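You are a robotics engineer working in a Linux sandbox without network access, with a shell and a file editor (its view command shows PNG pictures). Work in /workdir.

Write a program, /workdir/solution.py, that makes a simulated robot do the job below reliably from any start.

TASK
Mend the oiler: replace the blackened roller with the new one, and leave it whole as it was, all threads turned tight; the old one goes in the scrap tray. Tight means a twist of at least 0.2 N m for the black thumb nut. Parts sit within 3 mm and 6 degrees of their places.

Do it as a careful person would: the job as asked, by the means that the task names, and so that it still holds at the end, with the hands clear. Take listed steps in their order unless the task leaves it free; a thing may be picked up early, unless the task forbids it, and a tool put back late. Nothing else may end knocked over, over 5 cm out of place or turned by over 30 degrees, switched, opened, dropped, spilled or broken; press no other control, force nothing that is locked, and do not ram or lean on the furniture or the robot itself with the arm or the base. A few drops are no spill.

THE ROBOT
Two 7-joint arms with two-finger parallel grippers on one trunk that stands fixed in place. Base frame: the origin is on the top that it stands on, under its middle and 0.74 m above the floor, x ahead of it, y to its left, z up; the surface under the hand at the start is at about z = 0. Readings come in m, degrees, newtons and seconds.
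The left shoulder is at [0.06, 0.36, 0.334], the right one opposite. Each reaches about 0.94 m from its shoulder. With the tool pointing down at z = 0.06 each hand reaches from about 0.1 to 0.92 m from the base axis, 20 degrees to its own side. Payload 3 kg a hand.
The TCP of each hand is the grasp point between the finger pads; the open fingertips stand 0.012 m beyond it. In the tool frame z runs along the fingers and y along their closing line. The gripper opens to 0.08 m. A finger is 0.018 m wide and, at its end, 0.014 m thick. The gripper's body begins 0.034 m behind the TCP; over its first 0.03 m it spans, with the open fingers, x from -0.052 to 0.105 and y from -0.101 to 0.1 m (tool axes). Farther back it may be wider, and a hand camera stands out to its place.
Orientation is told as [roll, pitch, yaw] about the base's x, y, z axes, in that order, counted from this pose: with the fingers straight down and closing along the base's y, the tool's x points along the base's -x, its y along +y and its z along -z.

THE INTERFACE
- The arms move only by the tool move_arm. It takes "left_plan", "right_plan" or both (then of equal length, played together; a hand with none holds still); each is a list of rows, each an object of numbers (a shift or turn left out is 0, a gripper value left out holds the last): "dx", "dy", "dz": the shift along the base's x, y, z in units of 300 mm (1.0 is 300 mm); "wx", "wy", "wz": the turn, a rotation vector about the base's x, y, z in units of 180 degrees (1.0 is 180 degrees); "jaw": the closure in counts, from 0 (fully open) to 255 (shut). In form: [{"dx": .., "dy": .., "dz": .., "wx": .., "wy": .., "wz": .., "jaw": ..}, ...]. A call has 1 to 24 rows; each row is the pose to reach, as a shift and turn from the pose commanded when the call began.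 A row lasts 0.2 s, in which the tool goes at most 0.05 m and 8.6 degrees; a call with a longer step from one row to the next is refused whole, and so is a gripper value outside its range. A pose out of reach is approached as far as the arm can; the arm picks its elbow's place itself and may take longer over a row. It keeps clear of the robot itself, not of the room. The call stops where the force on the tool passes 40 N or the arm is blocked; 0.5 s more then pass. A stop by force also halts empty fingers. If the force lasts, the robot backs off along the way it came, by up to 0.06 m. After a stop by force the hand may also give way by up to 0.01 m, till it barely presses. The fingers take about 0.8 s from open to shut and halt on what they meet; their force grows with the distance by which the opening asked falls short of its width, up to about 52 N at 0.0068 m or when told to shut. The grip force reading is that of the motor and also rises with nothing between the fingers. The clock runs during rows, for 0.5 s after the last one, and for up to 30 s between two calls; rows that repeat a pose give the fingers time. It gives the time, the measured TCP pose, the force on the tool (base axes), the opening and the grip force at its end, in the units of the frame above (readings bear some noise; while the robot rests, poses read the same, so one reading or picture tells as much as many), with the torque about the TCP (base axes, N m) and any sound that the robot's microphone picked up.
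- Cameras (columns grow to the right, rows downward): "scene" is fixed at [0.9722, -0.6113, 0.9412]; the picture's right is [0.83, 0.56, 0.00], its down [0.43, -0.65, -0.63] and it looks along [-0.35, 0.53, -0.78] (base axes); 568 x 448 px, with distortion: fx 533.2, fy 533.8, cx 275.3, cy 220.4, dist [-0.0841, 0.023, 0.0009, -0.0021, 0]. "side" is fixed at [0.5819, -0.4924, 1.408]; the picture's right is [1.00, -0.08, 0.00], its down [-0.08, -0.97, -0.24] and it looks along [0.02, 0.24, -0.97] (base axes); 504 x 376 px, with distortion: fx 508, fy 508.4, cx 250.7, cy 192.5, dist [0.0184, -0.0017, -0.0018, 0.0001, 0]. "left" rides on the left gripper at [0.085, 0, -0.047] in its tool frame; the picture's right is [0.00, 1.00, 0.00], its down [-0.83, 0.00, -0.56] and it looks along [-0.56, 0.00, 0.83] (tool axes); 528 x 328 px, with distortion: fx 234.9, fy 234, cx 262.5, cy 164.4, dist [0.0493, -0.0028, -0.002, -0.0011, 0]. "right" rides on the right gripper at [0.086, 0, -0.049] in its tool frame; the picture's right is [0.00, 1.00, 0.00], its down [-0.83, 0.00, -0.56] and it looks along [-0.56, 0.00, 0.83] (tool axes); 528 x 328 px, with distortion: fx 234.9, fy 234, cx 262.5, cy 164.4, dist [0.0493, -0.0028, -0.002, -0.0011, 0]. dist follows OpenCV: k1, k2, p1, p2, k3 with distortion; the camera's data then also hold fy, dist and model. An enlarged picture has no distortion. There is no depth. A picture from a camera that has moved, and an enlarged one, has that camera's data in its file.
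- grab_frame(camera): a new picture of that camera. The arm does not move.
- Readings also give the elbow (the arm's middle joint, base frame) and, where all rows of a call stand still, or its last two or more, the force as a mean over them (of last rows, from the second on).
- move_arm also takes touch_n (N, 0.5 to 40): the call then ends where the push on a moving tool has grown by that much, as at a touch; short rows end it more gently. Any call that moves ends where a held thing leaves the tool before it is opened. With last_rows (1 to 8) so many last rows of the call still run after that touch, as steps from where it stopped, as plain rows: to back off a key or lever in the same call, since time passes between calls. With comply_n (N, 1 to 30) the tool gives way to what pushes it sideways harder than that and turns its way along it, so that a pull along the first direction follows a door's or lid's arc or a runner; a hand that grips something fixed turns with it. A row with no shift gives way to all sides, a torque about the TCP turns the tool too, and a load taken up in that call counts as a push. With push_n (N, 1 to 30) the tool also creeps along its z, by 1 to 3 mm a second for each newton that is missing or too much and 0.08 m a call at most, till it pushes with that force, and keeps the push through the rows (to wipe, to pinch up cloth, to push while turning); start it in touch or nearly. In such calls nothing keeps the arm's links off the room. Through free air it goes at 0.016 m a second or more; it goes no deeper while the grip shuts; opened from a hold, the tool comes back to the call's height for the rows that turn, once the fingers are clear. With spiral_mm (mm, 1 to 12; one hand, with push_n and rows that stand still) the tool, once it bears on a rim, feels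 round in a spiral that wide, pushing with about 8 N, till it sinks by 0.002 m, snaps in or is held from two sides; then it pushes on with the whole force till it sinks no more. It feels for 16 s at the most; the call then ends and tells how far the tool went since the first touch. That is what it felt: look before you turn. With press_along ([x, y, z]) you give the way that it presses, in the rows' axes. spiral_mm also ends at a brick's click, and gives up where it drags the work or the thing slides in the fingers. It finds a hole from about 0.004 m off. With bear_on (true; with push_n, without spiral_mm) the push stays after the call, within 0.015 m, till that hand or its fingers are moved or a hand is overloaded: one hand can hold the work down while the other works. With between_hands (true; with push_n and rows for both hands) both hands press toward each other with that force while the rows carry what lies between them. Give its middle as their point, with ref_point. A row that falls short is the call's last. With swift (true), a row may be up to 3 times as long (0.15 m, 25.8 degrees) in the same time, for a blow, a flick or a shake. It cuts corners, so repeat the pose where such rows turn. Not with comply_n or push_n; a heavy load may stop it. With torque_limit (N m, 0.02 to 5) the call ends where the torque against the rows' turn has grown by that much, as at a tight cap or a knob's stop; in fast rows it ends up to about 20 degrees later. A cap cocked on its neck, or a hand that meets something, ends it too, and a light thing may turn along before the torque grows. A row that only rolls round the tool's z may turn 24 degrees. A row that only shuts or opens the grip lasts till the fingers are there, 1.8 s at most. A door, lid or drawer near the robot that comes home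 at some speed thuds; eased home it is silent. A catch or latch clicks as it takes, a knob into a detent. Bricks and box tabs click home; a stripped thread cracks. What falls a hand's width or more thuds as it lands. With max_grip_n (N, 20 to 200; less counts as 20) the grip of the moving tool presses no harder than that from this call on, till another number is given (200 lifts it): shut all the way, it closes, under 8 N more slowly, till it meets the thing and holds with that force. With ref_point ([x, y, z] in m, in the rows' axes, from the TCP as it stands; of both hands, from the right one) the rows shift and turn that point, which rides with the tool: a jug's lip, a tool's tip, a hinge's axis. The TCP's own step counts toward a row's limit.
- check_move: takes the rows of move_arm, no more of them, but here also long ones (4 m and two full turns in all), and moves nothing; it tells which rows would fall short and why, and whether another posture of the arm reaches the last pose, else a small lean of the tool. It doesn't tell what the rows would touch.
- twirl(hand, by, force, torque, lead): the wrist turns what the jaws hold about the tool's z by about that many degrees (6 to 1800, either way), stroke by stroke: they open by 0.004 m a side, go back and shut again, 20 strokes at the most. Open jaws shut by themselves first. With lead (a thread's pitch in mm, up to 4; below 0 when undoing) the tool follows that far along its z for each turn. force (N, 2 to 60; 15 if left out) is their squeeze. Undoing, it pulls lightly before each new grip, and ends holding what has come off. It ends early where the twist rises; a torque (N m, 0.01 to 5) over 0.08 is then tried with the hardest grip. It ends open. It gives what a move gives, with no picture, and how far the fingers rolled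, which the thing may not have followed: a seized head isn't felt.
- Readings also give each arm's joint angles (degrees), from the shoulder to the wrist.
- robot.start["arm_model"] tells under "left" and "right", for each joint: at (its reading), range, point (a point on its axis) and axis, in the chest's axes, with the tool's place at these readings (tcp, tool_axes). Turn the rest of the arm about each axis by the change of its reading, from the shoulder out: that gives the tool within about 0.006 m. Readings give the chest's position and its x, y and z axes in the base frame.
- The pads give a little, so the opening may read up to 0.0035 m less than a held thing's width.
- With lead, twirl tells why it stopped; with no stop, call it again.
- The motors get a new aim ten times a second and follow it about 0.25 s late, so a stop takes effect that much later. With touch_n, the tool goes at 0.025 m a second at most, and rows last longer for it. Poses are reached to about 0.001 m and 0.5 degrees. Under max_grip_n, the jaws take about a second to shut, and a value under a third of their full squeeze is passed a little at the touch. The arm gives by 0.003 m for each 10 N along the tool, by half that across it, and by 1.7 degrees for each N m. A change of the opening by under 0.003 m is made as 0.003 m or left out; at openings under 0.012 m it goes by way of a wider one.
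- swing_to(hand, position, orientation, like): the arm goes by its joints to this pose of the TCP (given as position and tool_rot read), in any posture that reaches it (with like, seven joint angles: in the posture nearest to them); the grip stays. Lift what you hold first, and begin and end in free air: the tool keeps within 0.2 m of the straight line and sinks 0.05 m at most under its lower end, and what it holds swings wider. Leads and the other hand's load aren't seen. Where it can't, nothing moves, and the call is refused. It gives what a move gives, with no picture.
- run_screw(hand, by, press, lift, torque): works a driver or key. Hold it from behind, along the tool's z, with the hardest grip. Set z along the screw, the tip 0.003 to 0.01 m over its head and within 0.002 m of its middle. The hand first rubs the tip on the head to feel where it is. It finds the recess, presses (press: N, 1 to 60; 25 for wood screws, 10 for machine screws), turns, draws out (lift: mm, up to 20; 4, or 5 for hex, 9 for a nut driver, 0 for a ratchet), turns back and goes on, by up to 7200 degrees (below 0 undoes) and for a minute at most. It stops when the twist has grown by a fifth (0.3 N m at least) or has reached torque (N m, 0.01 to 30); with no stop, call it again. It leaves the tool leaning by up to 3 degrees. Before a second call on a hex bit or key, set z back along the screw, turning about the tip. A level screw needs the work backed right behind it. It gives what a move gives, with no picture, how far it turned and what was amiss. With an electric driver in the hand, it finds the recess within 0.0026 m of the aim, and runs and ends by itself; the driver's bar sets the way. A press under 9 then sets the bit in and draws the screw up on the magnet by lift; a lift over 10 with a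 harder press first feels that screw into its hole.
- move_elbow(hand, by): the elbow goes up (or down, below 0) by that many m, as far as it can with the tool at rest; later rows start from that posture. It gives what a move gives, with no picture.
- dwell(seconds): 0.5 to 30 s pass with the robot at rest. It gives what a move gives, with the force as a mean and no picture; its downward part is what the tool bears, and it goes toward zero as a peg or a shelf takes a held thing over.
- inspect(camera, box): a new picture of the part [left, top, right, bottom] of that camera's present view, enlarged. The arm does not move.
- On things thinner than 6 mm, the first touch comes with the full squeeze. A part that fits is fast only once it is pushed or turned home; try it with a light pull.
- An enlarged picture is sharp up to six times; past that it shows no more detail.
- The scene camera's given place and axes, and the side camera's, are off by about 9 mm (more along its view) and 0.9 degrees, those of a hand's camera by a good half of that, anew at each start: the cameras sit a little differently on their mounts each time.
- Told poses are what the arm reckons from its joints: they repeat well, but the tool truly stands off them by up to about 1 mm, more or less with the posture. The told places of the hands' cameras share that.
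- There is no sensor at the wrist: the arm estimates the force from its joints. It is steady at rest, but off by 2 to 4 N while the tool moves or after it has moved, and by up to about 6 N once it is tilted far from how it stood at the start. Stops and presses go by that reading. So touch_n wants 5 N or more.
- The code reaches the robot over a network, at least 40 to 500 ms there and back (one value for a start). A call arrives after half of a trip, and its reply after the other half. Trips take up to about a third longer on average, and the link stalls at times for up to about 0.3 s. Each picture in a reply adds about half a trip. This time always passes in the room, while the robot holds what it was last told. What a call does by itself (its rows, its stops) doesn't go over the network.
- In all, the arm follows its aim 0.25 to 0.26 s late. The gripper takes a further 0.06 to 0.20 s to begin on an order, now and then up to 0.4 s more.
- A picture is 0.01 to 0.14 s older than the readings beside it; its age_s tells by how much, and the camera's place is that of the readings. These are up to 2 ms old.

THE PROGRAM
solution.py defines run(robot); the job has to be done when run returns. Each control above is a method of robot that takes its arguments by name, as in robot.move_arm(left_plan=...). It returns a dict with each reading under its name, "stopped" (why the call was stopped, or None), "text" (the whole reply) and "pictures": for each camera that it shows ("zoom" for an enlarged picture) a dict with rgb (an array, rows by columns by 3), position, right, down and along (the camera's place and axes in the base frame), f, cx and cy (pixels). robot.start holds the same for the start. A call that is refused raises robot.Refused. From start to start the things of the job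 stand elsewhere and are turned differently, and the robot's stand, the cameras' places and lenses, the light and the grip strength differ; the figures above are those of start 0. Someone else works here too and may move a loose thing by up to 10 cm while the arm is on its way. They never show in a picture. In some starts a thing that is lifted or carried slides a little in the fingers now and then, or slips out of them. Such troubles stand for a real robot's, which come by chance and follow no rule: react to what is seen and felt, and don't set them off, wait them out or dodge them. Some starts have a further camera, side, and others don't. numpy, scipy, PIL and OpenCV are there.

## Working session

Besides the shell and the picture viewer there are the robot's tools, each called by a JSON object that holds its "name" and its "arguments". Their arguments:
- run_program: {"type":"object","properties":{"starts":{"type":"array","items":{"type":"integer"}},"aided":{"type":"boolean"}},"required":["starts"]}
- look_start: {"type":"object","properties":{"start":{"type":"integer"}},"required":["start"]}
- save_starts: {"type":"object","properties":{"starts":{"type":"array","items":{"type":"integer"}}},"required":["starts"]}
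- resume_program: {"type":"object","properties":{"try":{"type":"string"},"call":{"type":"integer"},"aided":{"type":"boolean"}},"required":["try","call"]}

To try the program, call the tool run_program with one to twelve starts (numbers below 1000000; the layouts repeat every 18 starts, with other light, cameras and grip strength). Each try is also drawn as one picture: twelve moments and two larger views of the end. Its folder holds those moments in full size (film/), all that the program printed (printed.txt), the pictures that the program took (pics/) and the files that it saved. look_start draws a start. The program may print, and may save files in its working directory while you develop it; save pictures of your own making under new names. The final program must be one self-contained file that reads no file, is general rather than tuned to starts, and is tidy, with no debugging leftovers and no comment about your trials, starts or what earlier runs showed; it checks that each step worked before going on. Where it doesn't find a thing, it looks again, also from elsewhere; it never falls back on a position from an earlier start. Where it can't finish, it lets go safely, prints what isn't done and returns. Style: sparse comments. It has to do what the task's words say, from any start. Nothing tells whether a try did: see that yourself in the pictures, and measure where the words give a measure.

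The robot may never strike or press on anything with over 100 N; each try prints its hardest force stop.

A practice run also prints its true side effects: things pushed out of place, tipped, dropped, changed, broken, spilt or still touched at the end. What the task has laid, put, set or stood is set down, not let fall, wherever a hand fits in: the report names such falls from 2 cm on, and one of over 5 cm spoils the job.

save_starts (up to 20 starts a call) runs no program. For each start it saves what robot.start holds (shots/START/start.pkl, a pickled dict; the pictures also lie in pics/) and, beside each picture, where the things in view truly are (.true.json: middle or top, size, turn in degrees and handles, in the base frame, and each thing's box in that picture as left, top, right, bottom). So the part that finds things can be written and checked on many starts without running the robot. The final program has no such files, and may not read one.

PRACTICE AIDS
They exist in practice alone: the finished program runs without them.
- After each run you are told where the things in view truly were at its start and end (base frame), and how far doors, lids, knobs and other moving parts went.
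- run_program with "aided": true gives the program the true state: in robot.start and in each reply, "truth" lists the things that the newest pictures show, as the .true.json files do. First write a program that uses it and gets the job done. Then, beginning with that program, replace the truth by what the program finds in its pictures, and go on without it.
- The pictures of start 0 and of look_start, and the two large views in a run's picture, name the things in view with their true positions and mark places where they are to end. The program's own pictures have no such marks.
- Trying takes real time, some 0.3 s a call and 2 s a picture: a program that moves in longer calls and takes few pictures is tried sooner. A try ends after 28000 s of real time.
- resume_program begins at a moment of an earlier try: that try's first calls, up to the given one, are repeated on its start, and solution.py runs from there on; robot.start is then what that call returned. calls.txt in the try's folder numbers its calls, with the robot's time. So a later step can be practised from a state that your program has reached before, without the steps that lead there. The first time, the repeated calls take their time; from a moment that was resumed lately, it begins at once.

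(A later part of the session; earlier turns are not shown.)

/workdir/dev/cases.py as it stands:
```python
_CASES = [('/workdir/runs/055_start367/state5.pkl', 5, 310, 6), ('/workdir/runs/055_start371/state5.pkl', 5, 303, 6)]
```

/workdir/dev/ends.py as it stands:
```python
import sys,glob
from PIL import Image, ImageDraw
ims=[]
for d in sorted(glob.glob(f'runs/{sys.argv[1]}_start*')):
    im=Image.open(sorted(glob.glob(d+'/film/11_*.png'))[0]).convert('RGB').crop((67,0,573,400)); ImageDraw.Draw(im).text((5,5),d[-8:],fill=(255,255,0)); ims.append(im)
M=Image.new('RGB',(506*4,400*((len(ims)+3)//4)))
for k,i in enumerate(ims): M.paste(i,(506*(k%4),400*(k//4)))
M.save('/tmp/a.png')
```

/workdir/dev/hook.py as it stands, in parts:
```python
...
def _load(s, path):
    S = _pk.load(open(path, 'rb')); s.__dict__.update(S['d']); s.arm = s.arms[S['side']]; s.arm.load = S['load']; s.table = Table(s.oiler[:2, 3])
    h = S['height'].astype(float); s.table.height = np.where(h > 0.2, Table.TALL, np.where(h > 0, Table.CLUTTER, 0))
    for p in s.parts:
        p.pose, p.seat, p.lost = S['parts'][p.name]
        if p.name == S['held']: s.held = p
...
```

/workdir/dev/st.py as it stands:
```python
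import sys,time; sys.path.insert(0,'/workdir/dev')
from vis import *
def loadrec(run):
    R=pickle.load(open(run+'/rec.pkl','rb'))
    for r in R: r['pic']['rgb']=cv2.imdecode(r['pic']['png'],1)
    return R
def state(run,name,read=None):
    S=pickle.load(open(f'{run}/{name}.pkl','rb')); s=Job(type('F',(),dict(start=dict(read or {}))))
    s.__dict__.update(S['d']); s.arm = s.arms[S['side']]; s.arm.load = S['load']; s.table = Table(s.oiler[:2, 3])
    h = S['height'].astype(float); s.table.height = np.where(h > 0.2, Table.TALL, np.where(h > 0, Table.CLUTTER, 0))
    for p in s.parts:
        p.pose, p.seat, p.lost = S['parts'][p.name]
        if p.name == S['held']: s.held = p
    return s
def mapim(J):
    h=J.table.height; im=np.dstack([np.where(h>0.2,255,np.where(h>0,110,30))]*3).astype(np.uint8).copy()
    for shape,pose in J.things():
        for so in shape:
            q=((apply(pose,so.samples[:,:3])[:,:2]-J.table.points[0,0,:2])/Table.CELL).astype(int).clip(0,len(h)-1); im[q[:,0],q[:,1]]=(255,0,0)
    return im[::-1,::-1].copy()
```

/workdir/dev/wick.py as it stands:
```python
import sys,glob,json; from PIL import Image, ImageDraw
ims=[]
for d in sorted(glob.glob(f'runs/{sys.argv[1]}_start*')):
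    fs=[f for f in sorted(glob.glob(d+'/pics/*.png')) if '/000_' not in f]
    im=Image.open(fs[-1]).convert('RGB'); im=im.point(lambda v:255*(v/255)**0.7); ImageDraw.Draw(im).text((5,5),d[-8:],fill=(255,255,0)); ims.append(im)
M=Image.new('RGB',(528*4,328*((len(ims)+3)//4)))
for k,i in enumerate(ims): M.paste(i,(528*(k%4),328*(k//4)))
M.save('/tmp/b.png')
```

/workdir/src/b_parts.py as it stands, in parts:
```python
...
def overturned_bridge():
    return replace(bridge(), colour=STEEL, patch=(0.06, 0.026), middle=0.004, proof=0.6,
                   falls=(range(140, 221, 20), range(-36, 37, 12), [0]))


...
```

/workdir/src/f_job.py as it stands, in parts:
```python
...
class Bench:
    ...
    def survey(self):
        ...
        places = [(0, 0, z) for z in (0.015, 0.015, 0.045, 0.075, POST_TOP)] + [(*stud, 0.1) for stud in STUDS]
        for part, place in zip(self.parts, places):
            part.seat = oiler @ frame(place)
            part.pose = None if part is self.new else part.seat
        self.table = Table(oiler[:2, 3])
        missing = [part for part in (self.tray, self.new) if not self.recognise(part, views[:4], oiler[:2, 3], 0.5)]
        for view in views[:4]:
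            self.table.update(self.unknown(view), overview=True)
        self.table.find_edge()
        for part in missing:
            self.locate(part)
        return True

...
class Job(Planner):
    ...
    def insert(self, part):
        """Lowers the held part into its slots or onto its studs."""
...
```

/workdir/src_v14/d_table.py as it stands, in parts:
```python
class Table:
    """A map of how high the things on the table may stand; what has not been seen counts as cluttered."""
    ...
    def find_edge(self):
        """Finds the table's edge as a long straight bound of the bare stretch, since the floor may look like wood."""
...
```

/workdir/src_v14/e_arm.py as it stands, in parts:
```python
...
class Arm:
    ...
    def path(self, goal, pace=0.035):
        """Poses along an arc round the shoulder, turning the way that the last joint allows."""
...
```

```bash
cd /workdir; sed -i 's/falls=(range(140, 221, 20), range(-36, 37, 12), \[0\]))/falls=(range(140, 221, 20), range(-36, 37, 12), (-12, 0, 12)))/' src/b_parts.py; grep -n -A2 "def overturned_bridge" src/b_parts.py
python3 - <<'E'
s=open('/workdir/dev/hook.py').read()
if 'find_edge' not in s:
    s=s.replace("np.where(h > 0, Table.CLUTTER, 0))\n    for p in s.parts:","np.where(h > 0, Table.CLUTTER, 0)); s.table.find_edge()\n    for p in s.parts:")
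    open('/workdir/dev/hook.py','w').write(s)
E
grep -c find_edge dev/hook.py; echo "_CASES = [('/workdir/dev/s407.pkl', 2, 286, 2)]" > dev/cases.py; ./build.sh hook rs cases
```

```text
112:def overturned_bridge():
113-    return replace(bridge(), colour=STEEL, patch=(0.06, 0.026), middle=0.004, proof=0.6,
114-                   falls=(range(140, 221, 20), range(-36, 37, 12), (-12, 0, 12)))
1
1690 solution.py
```

{"name": "resume_program", "arguments": {"try": "064_start407", "call": 118}}

```text
start 407: the program ran to its end; ended at 1559 s after 326 calls; force stops 0; side effects: none; picture: runs/065_start407/film.png
truly, at the start (base frame, m): new roller middle [0.727, -0.219, 0.015], turned 24.0 degrees; yellow upper roller middle [0.45, -0.145, 0.06], turned 0.0 degrees; oiler bridge middle [0.45, -0.145, 0.115], turned 0.0 degrees; black thumb nut middle [0.393, -0.163, 0.107], turned 0.0 degrees; black thumb nut middle [0.507, -0.127, 0.107], turned 0.0 degrees; blackened roller middle [0.45, -0.145, 0.03], turned 0.0 degrees; scrap tray top [0.715, -0.03, 0.004], turned 0.0 degrees; scrap tray middle [0.715, -0.03, 0.015], turned 0.0 degrees; oiler leaflet middle [0.333, 0.175, 0.133], turned 2.0 degrees; wooden roller rest middle [0.722, -0.153, 0.016], turned -3.0 degrees
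truly, at the end (base frame, m): new roller middle [0.727, -0.219, 0.015], turned 24.0 degrees; yellow upper roller middle [0.45, -0.145, 0.06], turned 0.0 degrees; red wick bar middle [0.45, -0.145, 0.082], turned 0.0 degrees; oiler bridge middle [0.402, -0.246, 0.025], turned 23.0 degrees; black thumb nut middle [0.493, -0.264, 0.007], turned -179.0 degrees; black thumb nut middle [0.584, -0.235, 0.007], turned -124.0 degrees; blackened roller middle [0.45, -0.145, 0.03], turned 0.0 degrees; scrap tray top [0.715, -0.03, 0.004], turned 0.0 degrees; grey parts tray middle [0.185, -0.075, 0.008], turned 0.0 degrees; wooden roller rest middle [0.722, -0.153, 0.016], turned -3.0 degrees
[18 350.2] the bridge first had to be pushed over
[48 462.3] the bridge first had to be pushed over
[68 528.0] the bridge first had to be pushed over
[89 594.8] the bridge first had to be pushed over
[109 660.6] the bridge first had to be pushed over
[130 731.6] the bridge first had to be pushed over
[147 791.6] the fingers did not get all the way down
[167 853.9] the fingers did not get all the way down
[187 919.0] the bridge first had to be pushed over
[198 937.3] the bridge cannot be gripped as it lies
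[207 979.3] the bridge cannot be gripped as it lies
[216 1021.5] the bridge cannot be gripped as it lies
[225 1063.5] the bridge cannot be gripped as it lies
[234 1105.6] the bridge cannot be gripped as it lies
[243 1147.6] the bridge cannot be gripped as it lies
[252 1189.6] the bridge cannot be gripped as it lies
[261 1231.6] the bridge cannot be gripped as it lies
[270 1273.6] the bridge cannot be gripped as it lies
[279 1315.6] the bridge cannot be gripped as it lies
[288 1357.7] the bridge cannot be gripped as it lies
[297 1399.7] the bridge cannot be gripped as it lies
[306 1441.6] the bridge cannot be gripped as it lies
[315 1483.6] the bridge cannot be gripped as it lies
[324 1525.7] the bridge cannot be gripped as it lies
[324 1525.7] Stopped, as too many tries with the bridge. Not done: take off the bridge
end 326 1559.1
```

```bash
cd /workdir; grep -E "IDENT|SHOVE|shove>|GRASP" runs/065_start407/log.txt | grep -vE "hover|descend|shove>go" | cut -c1-175 | head -44; python3 - <<'E'
import sys; sys.path.insert(0,'/workdir/dev')
from st import *
R=loadrec('runs/065_start407'); ims=[]
for r in R[1::4][:10]:
    im=cv2.resize(r['pic']['rgb'],None,fx=0.6,fy=0.6,interpolation=cv2.INTER_AREA); ims.append((255*(im/255)**0.7).astype(np.uint8))
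cv2.imwrite('/tmp/a.png',np.vstack([np.hstack(ims[:5]),np.hstack(ims[5:])])[...,::-1])
E
```

```text
   IDENT bridge 0.82 [482.1, -220.8, 44.6, -180.0, -32.5, 26.5] tilt 148
   SHOVE bridge ([606.3, -168.5, 18.2, -0.0, 34.7, -44.9], [-0.09, -0.045, 0.0])
   IDENT bridge 0.28 [451.6, -147.0, 91.6, -5.6, -4.1, -0.7] tilt 7
   IDENT bridge 0.82 [459.0, -216.6, 44.7, 175.3, -30.6, 15.0] tilt 149
   IDENT bridge 0.81 [458.6, -216.6, 44.9, 175.0, -30.7, 14.9] tilt 149
   SHOVE bridge ([579.6, -198.7, 19.4, 0.0, -26.2, 129.3], [-0.097, -0.026, 0.0])
   IDENT bridge 0.27 [447.7, -143.9, 94.8, -1.4, 0.6, -3.3] tilt 1
   IDENT bridge 0.81 [398.1, -232.4, 44.5, 179.8, -32.6, 11.5] tilt 147
   SHOVE bridge ([517.5, -216.5, 19.3, 0.0, 27.7, -49.0], [-0.049, -0.01, 0.0])
   IDENT bridge 0.34 [458.4, -139.4, 95.9, 2.8, -6.7, -3.6] tilt 7
   IDENT bridge 0.81 [394.8, -231.3, 44.5, 179.7, -32.6, 12.4] tilt 147
   SHOVE bridge ([523.6, -214.1, 17.7, 0.0, -26.9, 125.4], [-0.049, -0.011, 0.0])
   IDENT bridge 0.33 [458.5, -139.4, 95.8, 2.8, -7.0, -4.4] tilt 8
   IDENT bridge 0.82 [391.6, -232.3, 44.6, 179.7, -32.6, 12.6] tilt 147
   SHOVE bridge ([561.3, -197.8, 18.8, 0.0, 31.3, -70.7], [-0.049, -0.011, 0.0])
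   IDENT bridge 0.33 [457.8, -139.6, 95.9, 0.9, -6.4, -4.3] tilt 6
   IDENT bridge 0.8 [387.6, -227.6, 44.8, 175.0, -30.5, 15.6] tilt 149
   SHOVE bridge ([473.4, -224.2, 16.0, 0.0, 41.4, -43.4], [-0.072, -0.02, 0.0])
   IDENT bridge 0.33 [458.0, -140.1, 90.4, -10.1, -4.0, -2.8] tilt 11
   IDENT bridge 0.85 [366.1, -224.4, 44.5, 179.9, -32.6, 17.5] tilt 147
   SHOVE bridge ([285.3, -121.4, 19.4, 0.0, 1.9, 41.3], [0.035, -0.035, 0.0])
   IDENT bridge 0.85 [366.2, -224.4, 44.3, 180.0, -32.5, 17.5] tilt 147
   SHOVE bridge ([281.8, -125.0, 20.4, 0.0, 1.2, -131.6], [0.035, -0.035, 0.0])
   IDENT bridge 0.85 [366.0, -224.5, 44.5, -180.0, -32.5, 17.6] tilt 147
   SHOVE bridge ([321.6, -176.1, 20.4, 0.0, -4.5, 5.5], [0.035, -0.035, 0.0])
   IDENT bridge 0.27 [451.6, -145.4, 93.5, 3.5, 1.0, -0.0] tilt 4
   IDENT bridge 0.81 [390.8, -250.5, 44.9, -179.8, -32.5, 22.5] tilt 148
   SHOVE bridge None
   IDENT bridge 0.82 [390.7, -250.5, 44.5, 179.9, -32.4, 22.5] tilt 148
   SHOVE bridge None
   IDENT bridge 0.82 [390.7, -250.5, 44.6, 180.0, -32.5, 22.5] tilt 147
   SHOVE bridge None
   IDENT bridge 0.83 [390.6, -250.5, 44.4, -180.0, -32.5, 22.6] tilt 147
   SHOVE bridge None
   IDENT bridge 0.83 [390.6, -250.5, 44.9, -180.0, -32.5, 22.5] tilt 147
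   SHOVE bridge None
   IDENT bridge 0.82 [390.7, -250.6, 44.5, -179.9, -32.5, 22.5] tilt 148
   SHOVE bridge None
   IDENT bridge 0.83 [390.6, -250.6, 44.7, -179.9, -32.6, 22.5] tilt 147
   SHOVE bridge None
   IDENT bridge 0.81 [390.6, -250.5, 44.4, 180.0, -32.5, 22.5] tilt 148
   SHOVE bridge None
   IDENT bridge 0.82 [390.5, -250.5, 44.6, -179.8, -32.5, 22.5] tilt 148
   SHOVE bridge None
```

View /tmp/a.png

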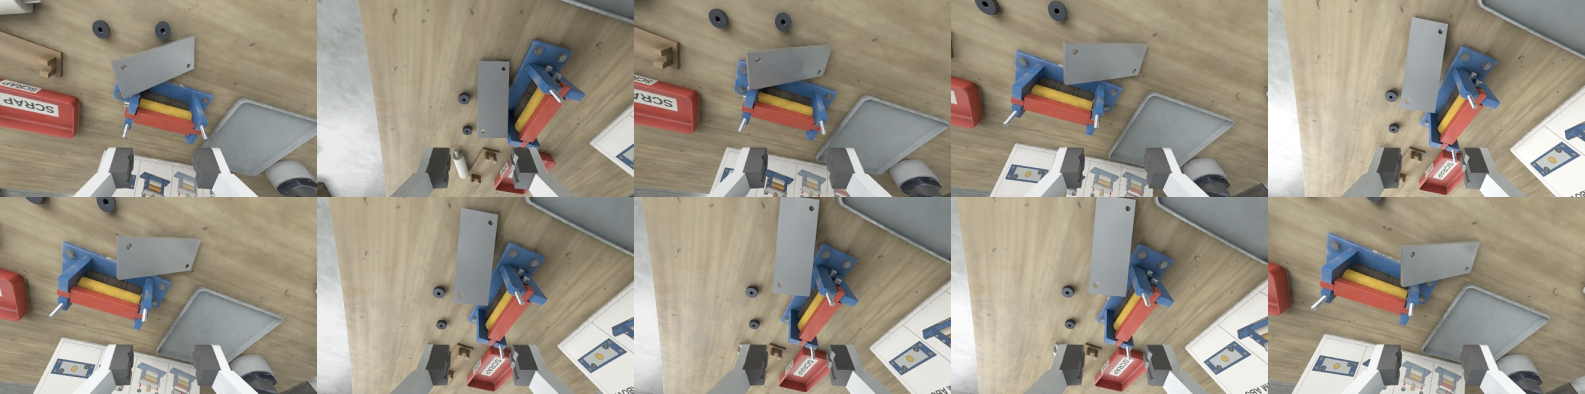

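```bash
cd /workdir; ls; wc -l final_v8.py solution.py; diff -r src src_v14 | head -150
```

```text
__pycache__
build.sh
dev
final_v1.py
final_v2.py
final_v3.py
final_v4.py
final_v5.py
final_v6.py
final_v7.py
final_v8.py
lib0.py
pics
runs
shots
solution.py
src
src_v1
src_v10
src_v11
src_v12
src_v13
src_v14
src_v2
src_v3
src_v4
src_v5
src_v6
src_v7
src_v8
src_v9
start0
  1562 final_v8.py
  1690 solution.py
  3252 total
diff -r src/b_parts.py src_v14/b_parts.py
112,116d111
< def overturned_bridge():
<     return replace(bridge(), colour=STEEL, patch=(0.06, 0.026), middle=0.004, proof=0.6,
<                    falls=(range(140, 221, 20), range(-36, 37, 12), (-12, 0, 12)))
< 
< 
diff -r src/f_job.py src_v14/f_job.py
169,177c169,173
<         known = [part.pose] * (part.pose is not None) + [part.seat] * (part not in self.nuts)
<         looks = [(part, np.arange(0.005, 0.135, 0.005))] + [(overturned_bridge(), [0.043])] * (part is self.bridge)
<         for look, heights in looks:
<             places = patches(views, look.colour, look.patch, heights, centre, 0.14, 2)
<             guesses = [guess for place, _ in places for guess in likely_poses(views, look, place)]
<             pose, support = identify(views, part, known + guesses, things)
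<             if support >= look.proof:
<                 break
<         else:
---
>         guesses = [] if part.pose is None else [part.pose]
>         for place, _ in patches(views, part.colour, part.patch, np.arange(0.005, 0.135, 0.005), centre, 0.14, 2):
>             guesses += likely_poses(views, part, place)
>         pose, support = identify(views, part, guesses + [part.seat] * (part not in self.nuts), things)
>         if support < part.proof:
348c344
<         """The shifts over the table that would leave more room for gripping a part, or roll it over, best first."""
---
>         """The shifts over the table that would leave more room for gripping a part, best first."""
354,358c350
<         if hands:
<             room = [max(self.margin(frame(shift) @ hand, part.opening, tops) for hand in hands) for shift in shifts]
<         else:
<             room = [min(anything.query((own + shift)[:, :2])[0].min(), 0.02)
<                     - 0.05 * (abs(shift @ part.pose[:3, 1]) <= 0.6 * norm(shift)) for shift in shifts]
---
>         room = [max(self.margin(frame(shift) @ hand, part.opening, tops) for hand in hands) for shift in shifts]
463,465d454
<         if not (part.on_table or grasps(part)) and (push := self.plan_shove(part)):
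<             self.shove(part, *push)
<             raise Mishap(f'the {part.name} first had to be pushed over')
```

```bash
cd /workdir; cp solution.py dev/solution_dev_065.py; cp final_v8.py solution.py; cmp solution.py runs/064_start399/solution.py && echo same; python3 dev/ends.py 064; python3 dev/wick.py 064; ls -la /tmp/a.png /tmp/b.png; ls runs | tail -16
```

```text
same
-rw-r--r-- 1 agent agent 3071941 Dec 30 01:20 /tmp/a.png
-rw-r--r-- 1 agent agent 2580982 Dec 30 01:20 /tmp/b.png
061_start391
062_start391
063_start391
064_start399
064_start400
064_start401
064_start402
064_start403
064_start404
064_start405
064_start406
064_start407
064_start408
064_start409
064_start410
065_start407
```

View /tmp/a.png

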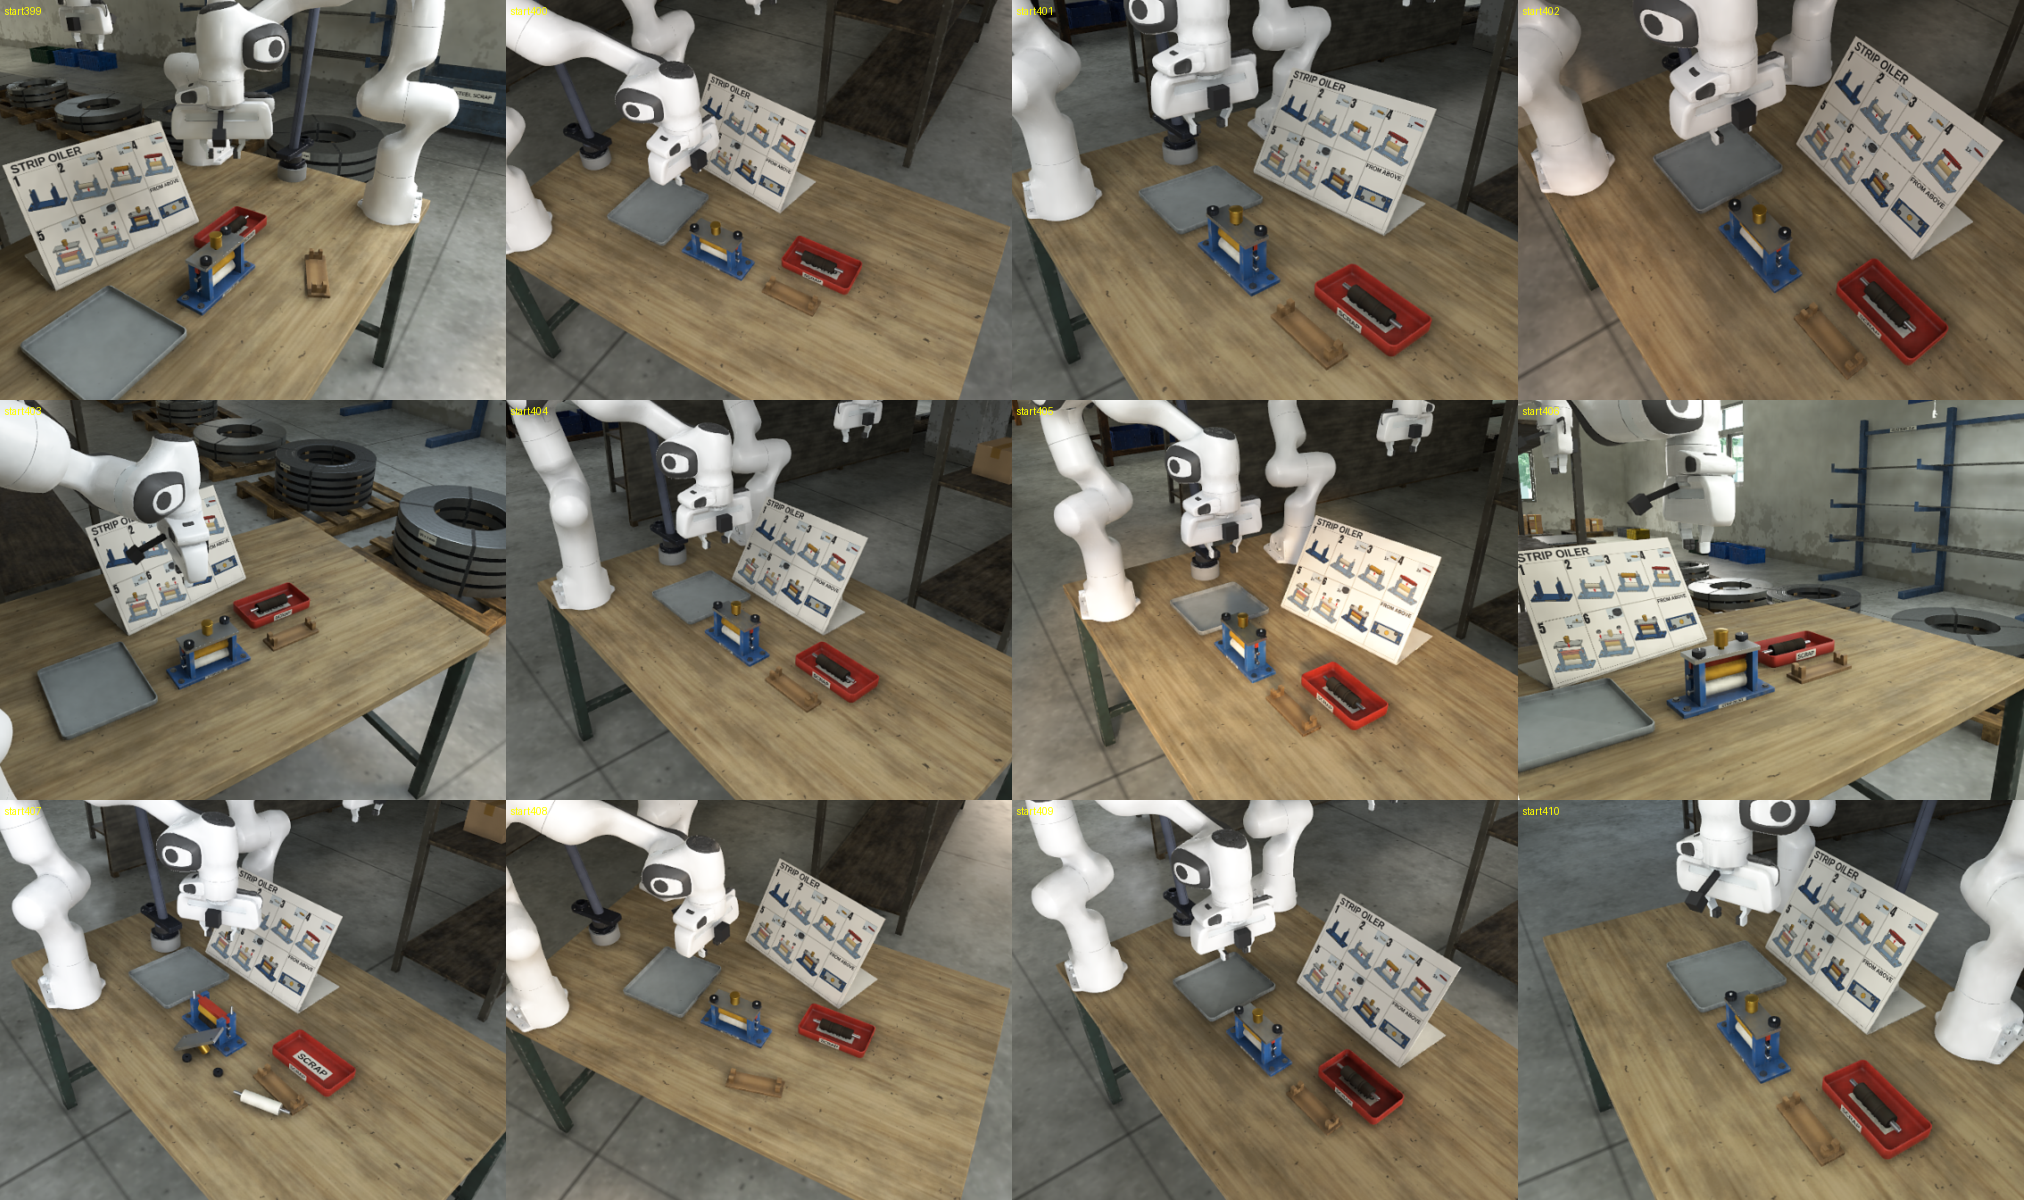

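View /tmp/b.png

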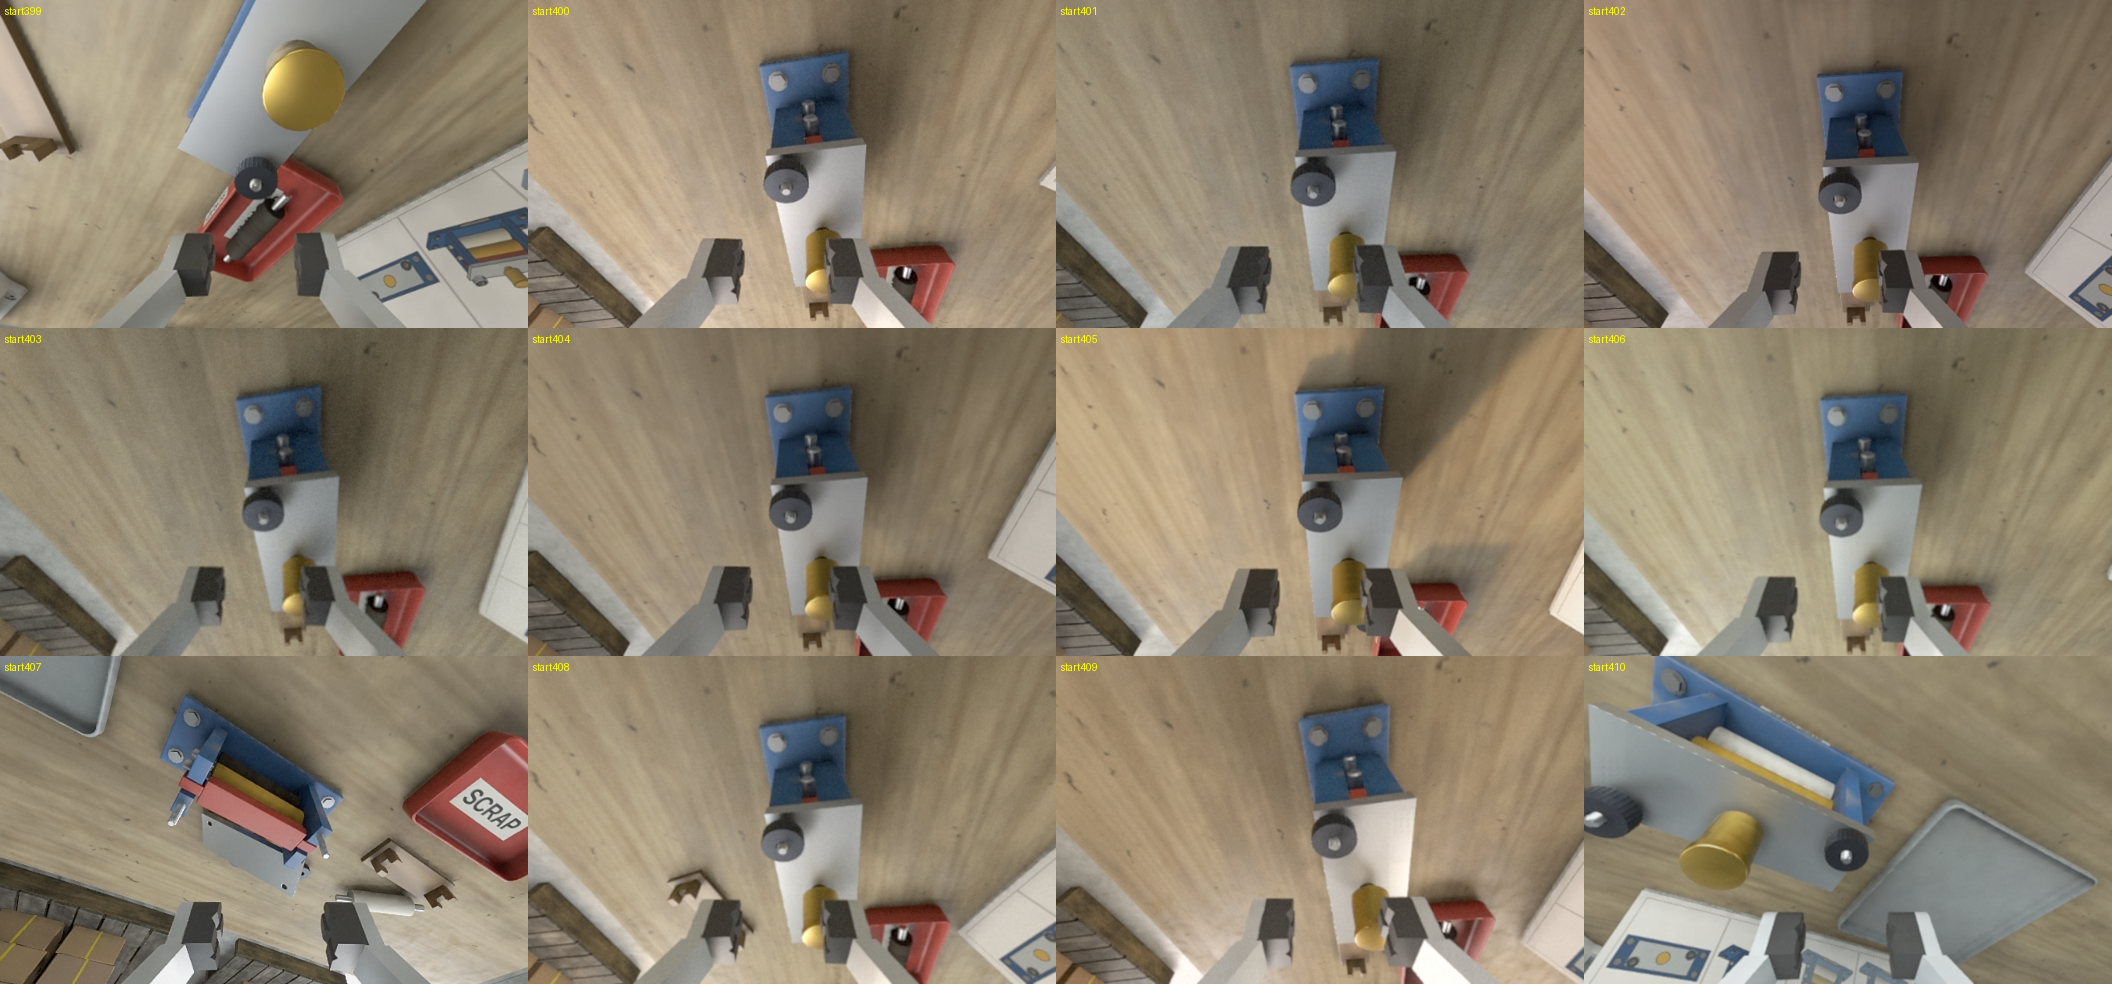

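```bash
cd /workdir; ls runs/064_start407; for s in 399 400 401 402 403 404 405 406 407 408 409 410; do echo "== $s"; cat runs/064_start$s/printed.txt; done
```

```text
calls.txt
film
film.png
pics
printed.txt
solution.py
== 399
Trying again: the new roller is no longer seen in its place
Trying again: the part slipped out of the fingers
== 400
Trying again: the blackened roller is no longer seen in its place
== 401
Trying again: the part slipped out of the fingers
Trying again: the part slipped out of the fingers
== 402
== 403
== 404
Trying again: the part slipped out of the fingers
== 405
== 406
== 407
Trying again: the part slipped out of the fingers
Trying again: the part slipped out of the fingers
Stopped, as the bridge was not found. Not done: take off the bridge, take off the wick bar, take off the yellow roller, scrap the blackened roller, put in the new roller, put in the yellow roller, put in the wick bar, put in the bridge, fasten the second thumb nut, fasten the first thumb nut
== 408
Trying again: the blackened roller is no longer seen in its place
== 409
== 410
Trying again: the part slipped out of the fingers
```

```bash
cd /workdir; python3 -m py_compile solution.py && echo compiles; grep -nE "open\(|pickle|truth|imwrite|\.save\(|imread|np\.load|start [0-9]|trial|debug|TODO" solution.py; echo "--- comments"; grep -nE "#" solution.py; echo "--- imports"; grep -nE "^(import|from) " solution.py; awk 'length>125' solution.py | wc -l; sed -n 1,30p solution.py; tail -60 solution.py
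```

```text
compiles
--- comments
14:CARRY = 0.165       # height of the TCP at which a held part clears the whole oiler
15:HIGH = 0.36         # height of the TCP at which the hand clears the leaflet
16:STEEPEST = 47       # degrees by which the hand may lean
17:TIGHT = 0.2         # the twist, in N m, that a thumb nut has to take
28:# ---------------------------------------------------------------- geometry
153:# ---------------------------------------------------------------- the things of the job
159:    colour: tuple           # least and most log(R/G), log(B/G) and log(G), counted from the table's
161:    patch: tuple            # half length and half width of the coloured area seen from above
162:    middle: float           # height of that area
163:    width: float = 0.0      # between the fingers
164:    grasp: float = 0.0      # height of the TCP over the origin
165:    falls: tuple = ()       # the rolls, pitches and yaws with which it may lie after a fall
166:    rests: tuple = ()       # the rolls and pitches at which it can stand, each with the tilt from which it settles
167:    proof: float = 0.58     # the share of its edges that has to be seen where it lies after a fall
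170:    lost: bool = False      # the pose is only a guess
220:THREAD, LEAD, LOOSE = 0.006, 0.00075, 0.033     # a nut's whole travel, its travel in a stroke, an opening clear of it
274:# ---------------------------------------------------------------- pictures
605:# ---------------------------------------------------------------- the arm
637:        self.load = None        # the width of what the fingers should be holding
799:# ---------------------------------------------------------------- ways to hold a part
807:    lifts = (0, 0.006 if part.shape is ROLLER else 0.009) if part.on_table else [0]     # clear of the base plate
863:# ---------------------------------------------------------------- what is known of the bench
873:        self.snags = []                        # poses of the hand that have been tried in vain
874:        self.held, self.hold = None, None      # the part in the hand, and its pose in the hand's frame
875:        self.tipped = False                    # the wick has been tipped where it lies
1086:# ---------------------------------------------------------------- where to grip and where to lay things
1252:# ---------------------------------------------------------------- the job
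1391:        if not arm.reading['stopped']:      # still pressing: the fingertips would spring onto the table as they open
1432:        if abs(arm.twist(hand) - arm.twist(arm.pose)) > 15:     # the studs leave no room for turning this low
1469:        twist = arm.resistance(0)[-3:].mean() - idle        # the fingers stick and slip; the nut takes the peaks
--- imports
2:from contextlib import contextmanager, suppress
3:from copy import copy
4:from dataclasses import dataclass, replace
5:from itertools import islice
7:import cv2
8:import numpy as np
9:from scipy.ndimage import binary_erosion, label
10:from scipy.optimize import differential_evolution
11:from scipy.spatial import ConvexHull, KDTree
12:from scipy.spatial.transform import Rotation
0
"""Mends the strip oiler: takes it apart, swaps the lower roller and builds it up again."""
from contextlib import contextmanager, suppress
from copy import copy
from dataclasses import dataclass, replace
from itertools import islice

import cv2
import numpy as np
from scipy.ndimage import binary_erosion, label
from scipy.optimize import differential_evolution
from scipy.spatial import ConvexHull, KDTree
from scipy.spatial.transform import Rotation

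CARRY = 0.165       # height of the TCP at which a held part clears the whole oiler
HIGH = 0.36         # height of the TCP at which the hand clears the leaflet
STEEPEST = 47       # degrees by which the hand may lean
TIGHT = 0.2         # the twist, in N m, that a thumb nut has to take


class Mishap(Exception):
    """A step did not work, but may be tried again."""


class Failure(Exception):
    """The job cannot go on."""


# ---------------------------------------------------------------- geometry

def frame(place=(0, 0, 0), yaw=0.0):
        self.arm.rise()

    def persist(self, step, part):
        """Repeats a step until it finds its work done."""
        troubled = False
        for _ in range(24):
            try:
                if troubled:
                    self.recover(part)
                    troubled = False
                if part.lost:
                    self.locate(part)
                if step(part):
                    return
            except Mishap as mishap:
                print(f'Trying again: {mishap}')
                troubled = True
        raise Failure(f'too many tries with the {part.name}')

    def steps(self):
        stack = [self.upper, self.wick, self.bridge]
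        return ([('take off', self.take_off, part) for part in self.nuts + stack[::-1]]
                + [('scrap', self.throw_out, self.old)]
                + [('put in', self.put_in, part) for part in [self.new] + stack]
                + [('fasten', self.fasten, nut) for nut in self.nuts[::-1]])

    def prepare(self):
        for _ in range(3):
            try:
                return self.survey()
            except Mishap as mishap:
                print(f'Trying again: {mishap}')
        raise Failure('the oiler could not be measured')

    def withdraw(self):
        """Lays down what is still in the hand, and takes the hand away."""
        arm = self.arm
        if self.held:
            with suppress(Mishap, Failure):
                self.park(self.held)
        if self.held:
            with suppress(Mishap):
                arm.lower(0.015)
        arm.load = None
        with suppress(Mishap):
            arm.grip(max(arm.opening, 0.042))
            arm.rise(0.3)


def run(robot):
    job = Job(robot)
    steps = job.steps()
    try:
        job.prepare()
        while steps:
            job.persist(*steps[0][1:])
            del steps[0]
    except Exception as failure:
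        print(f'Stopped, as {failure}. Not done:', ', '.join(f'{verb} the {part.name}' for verb, _, part in steps))
    job.withdraw()
```

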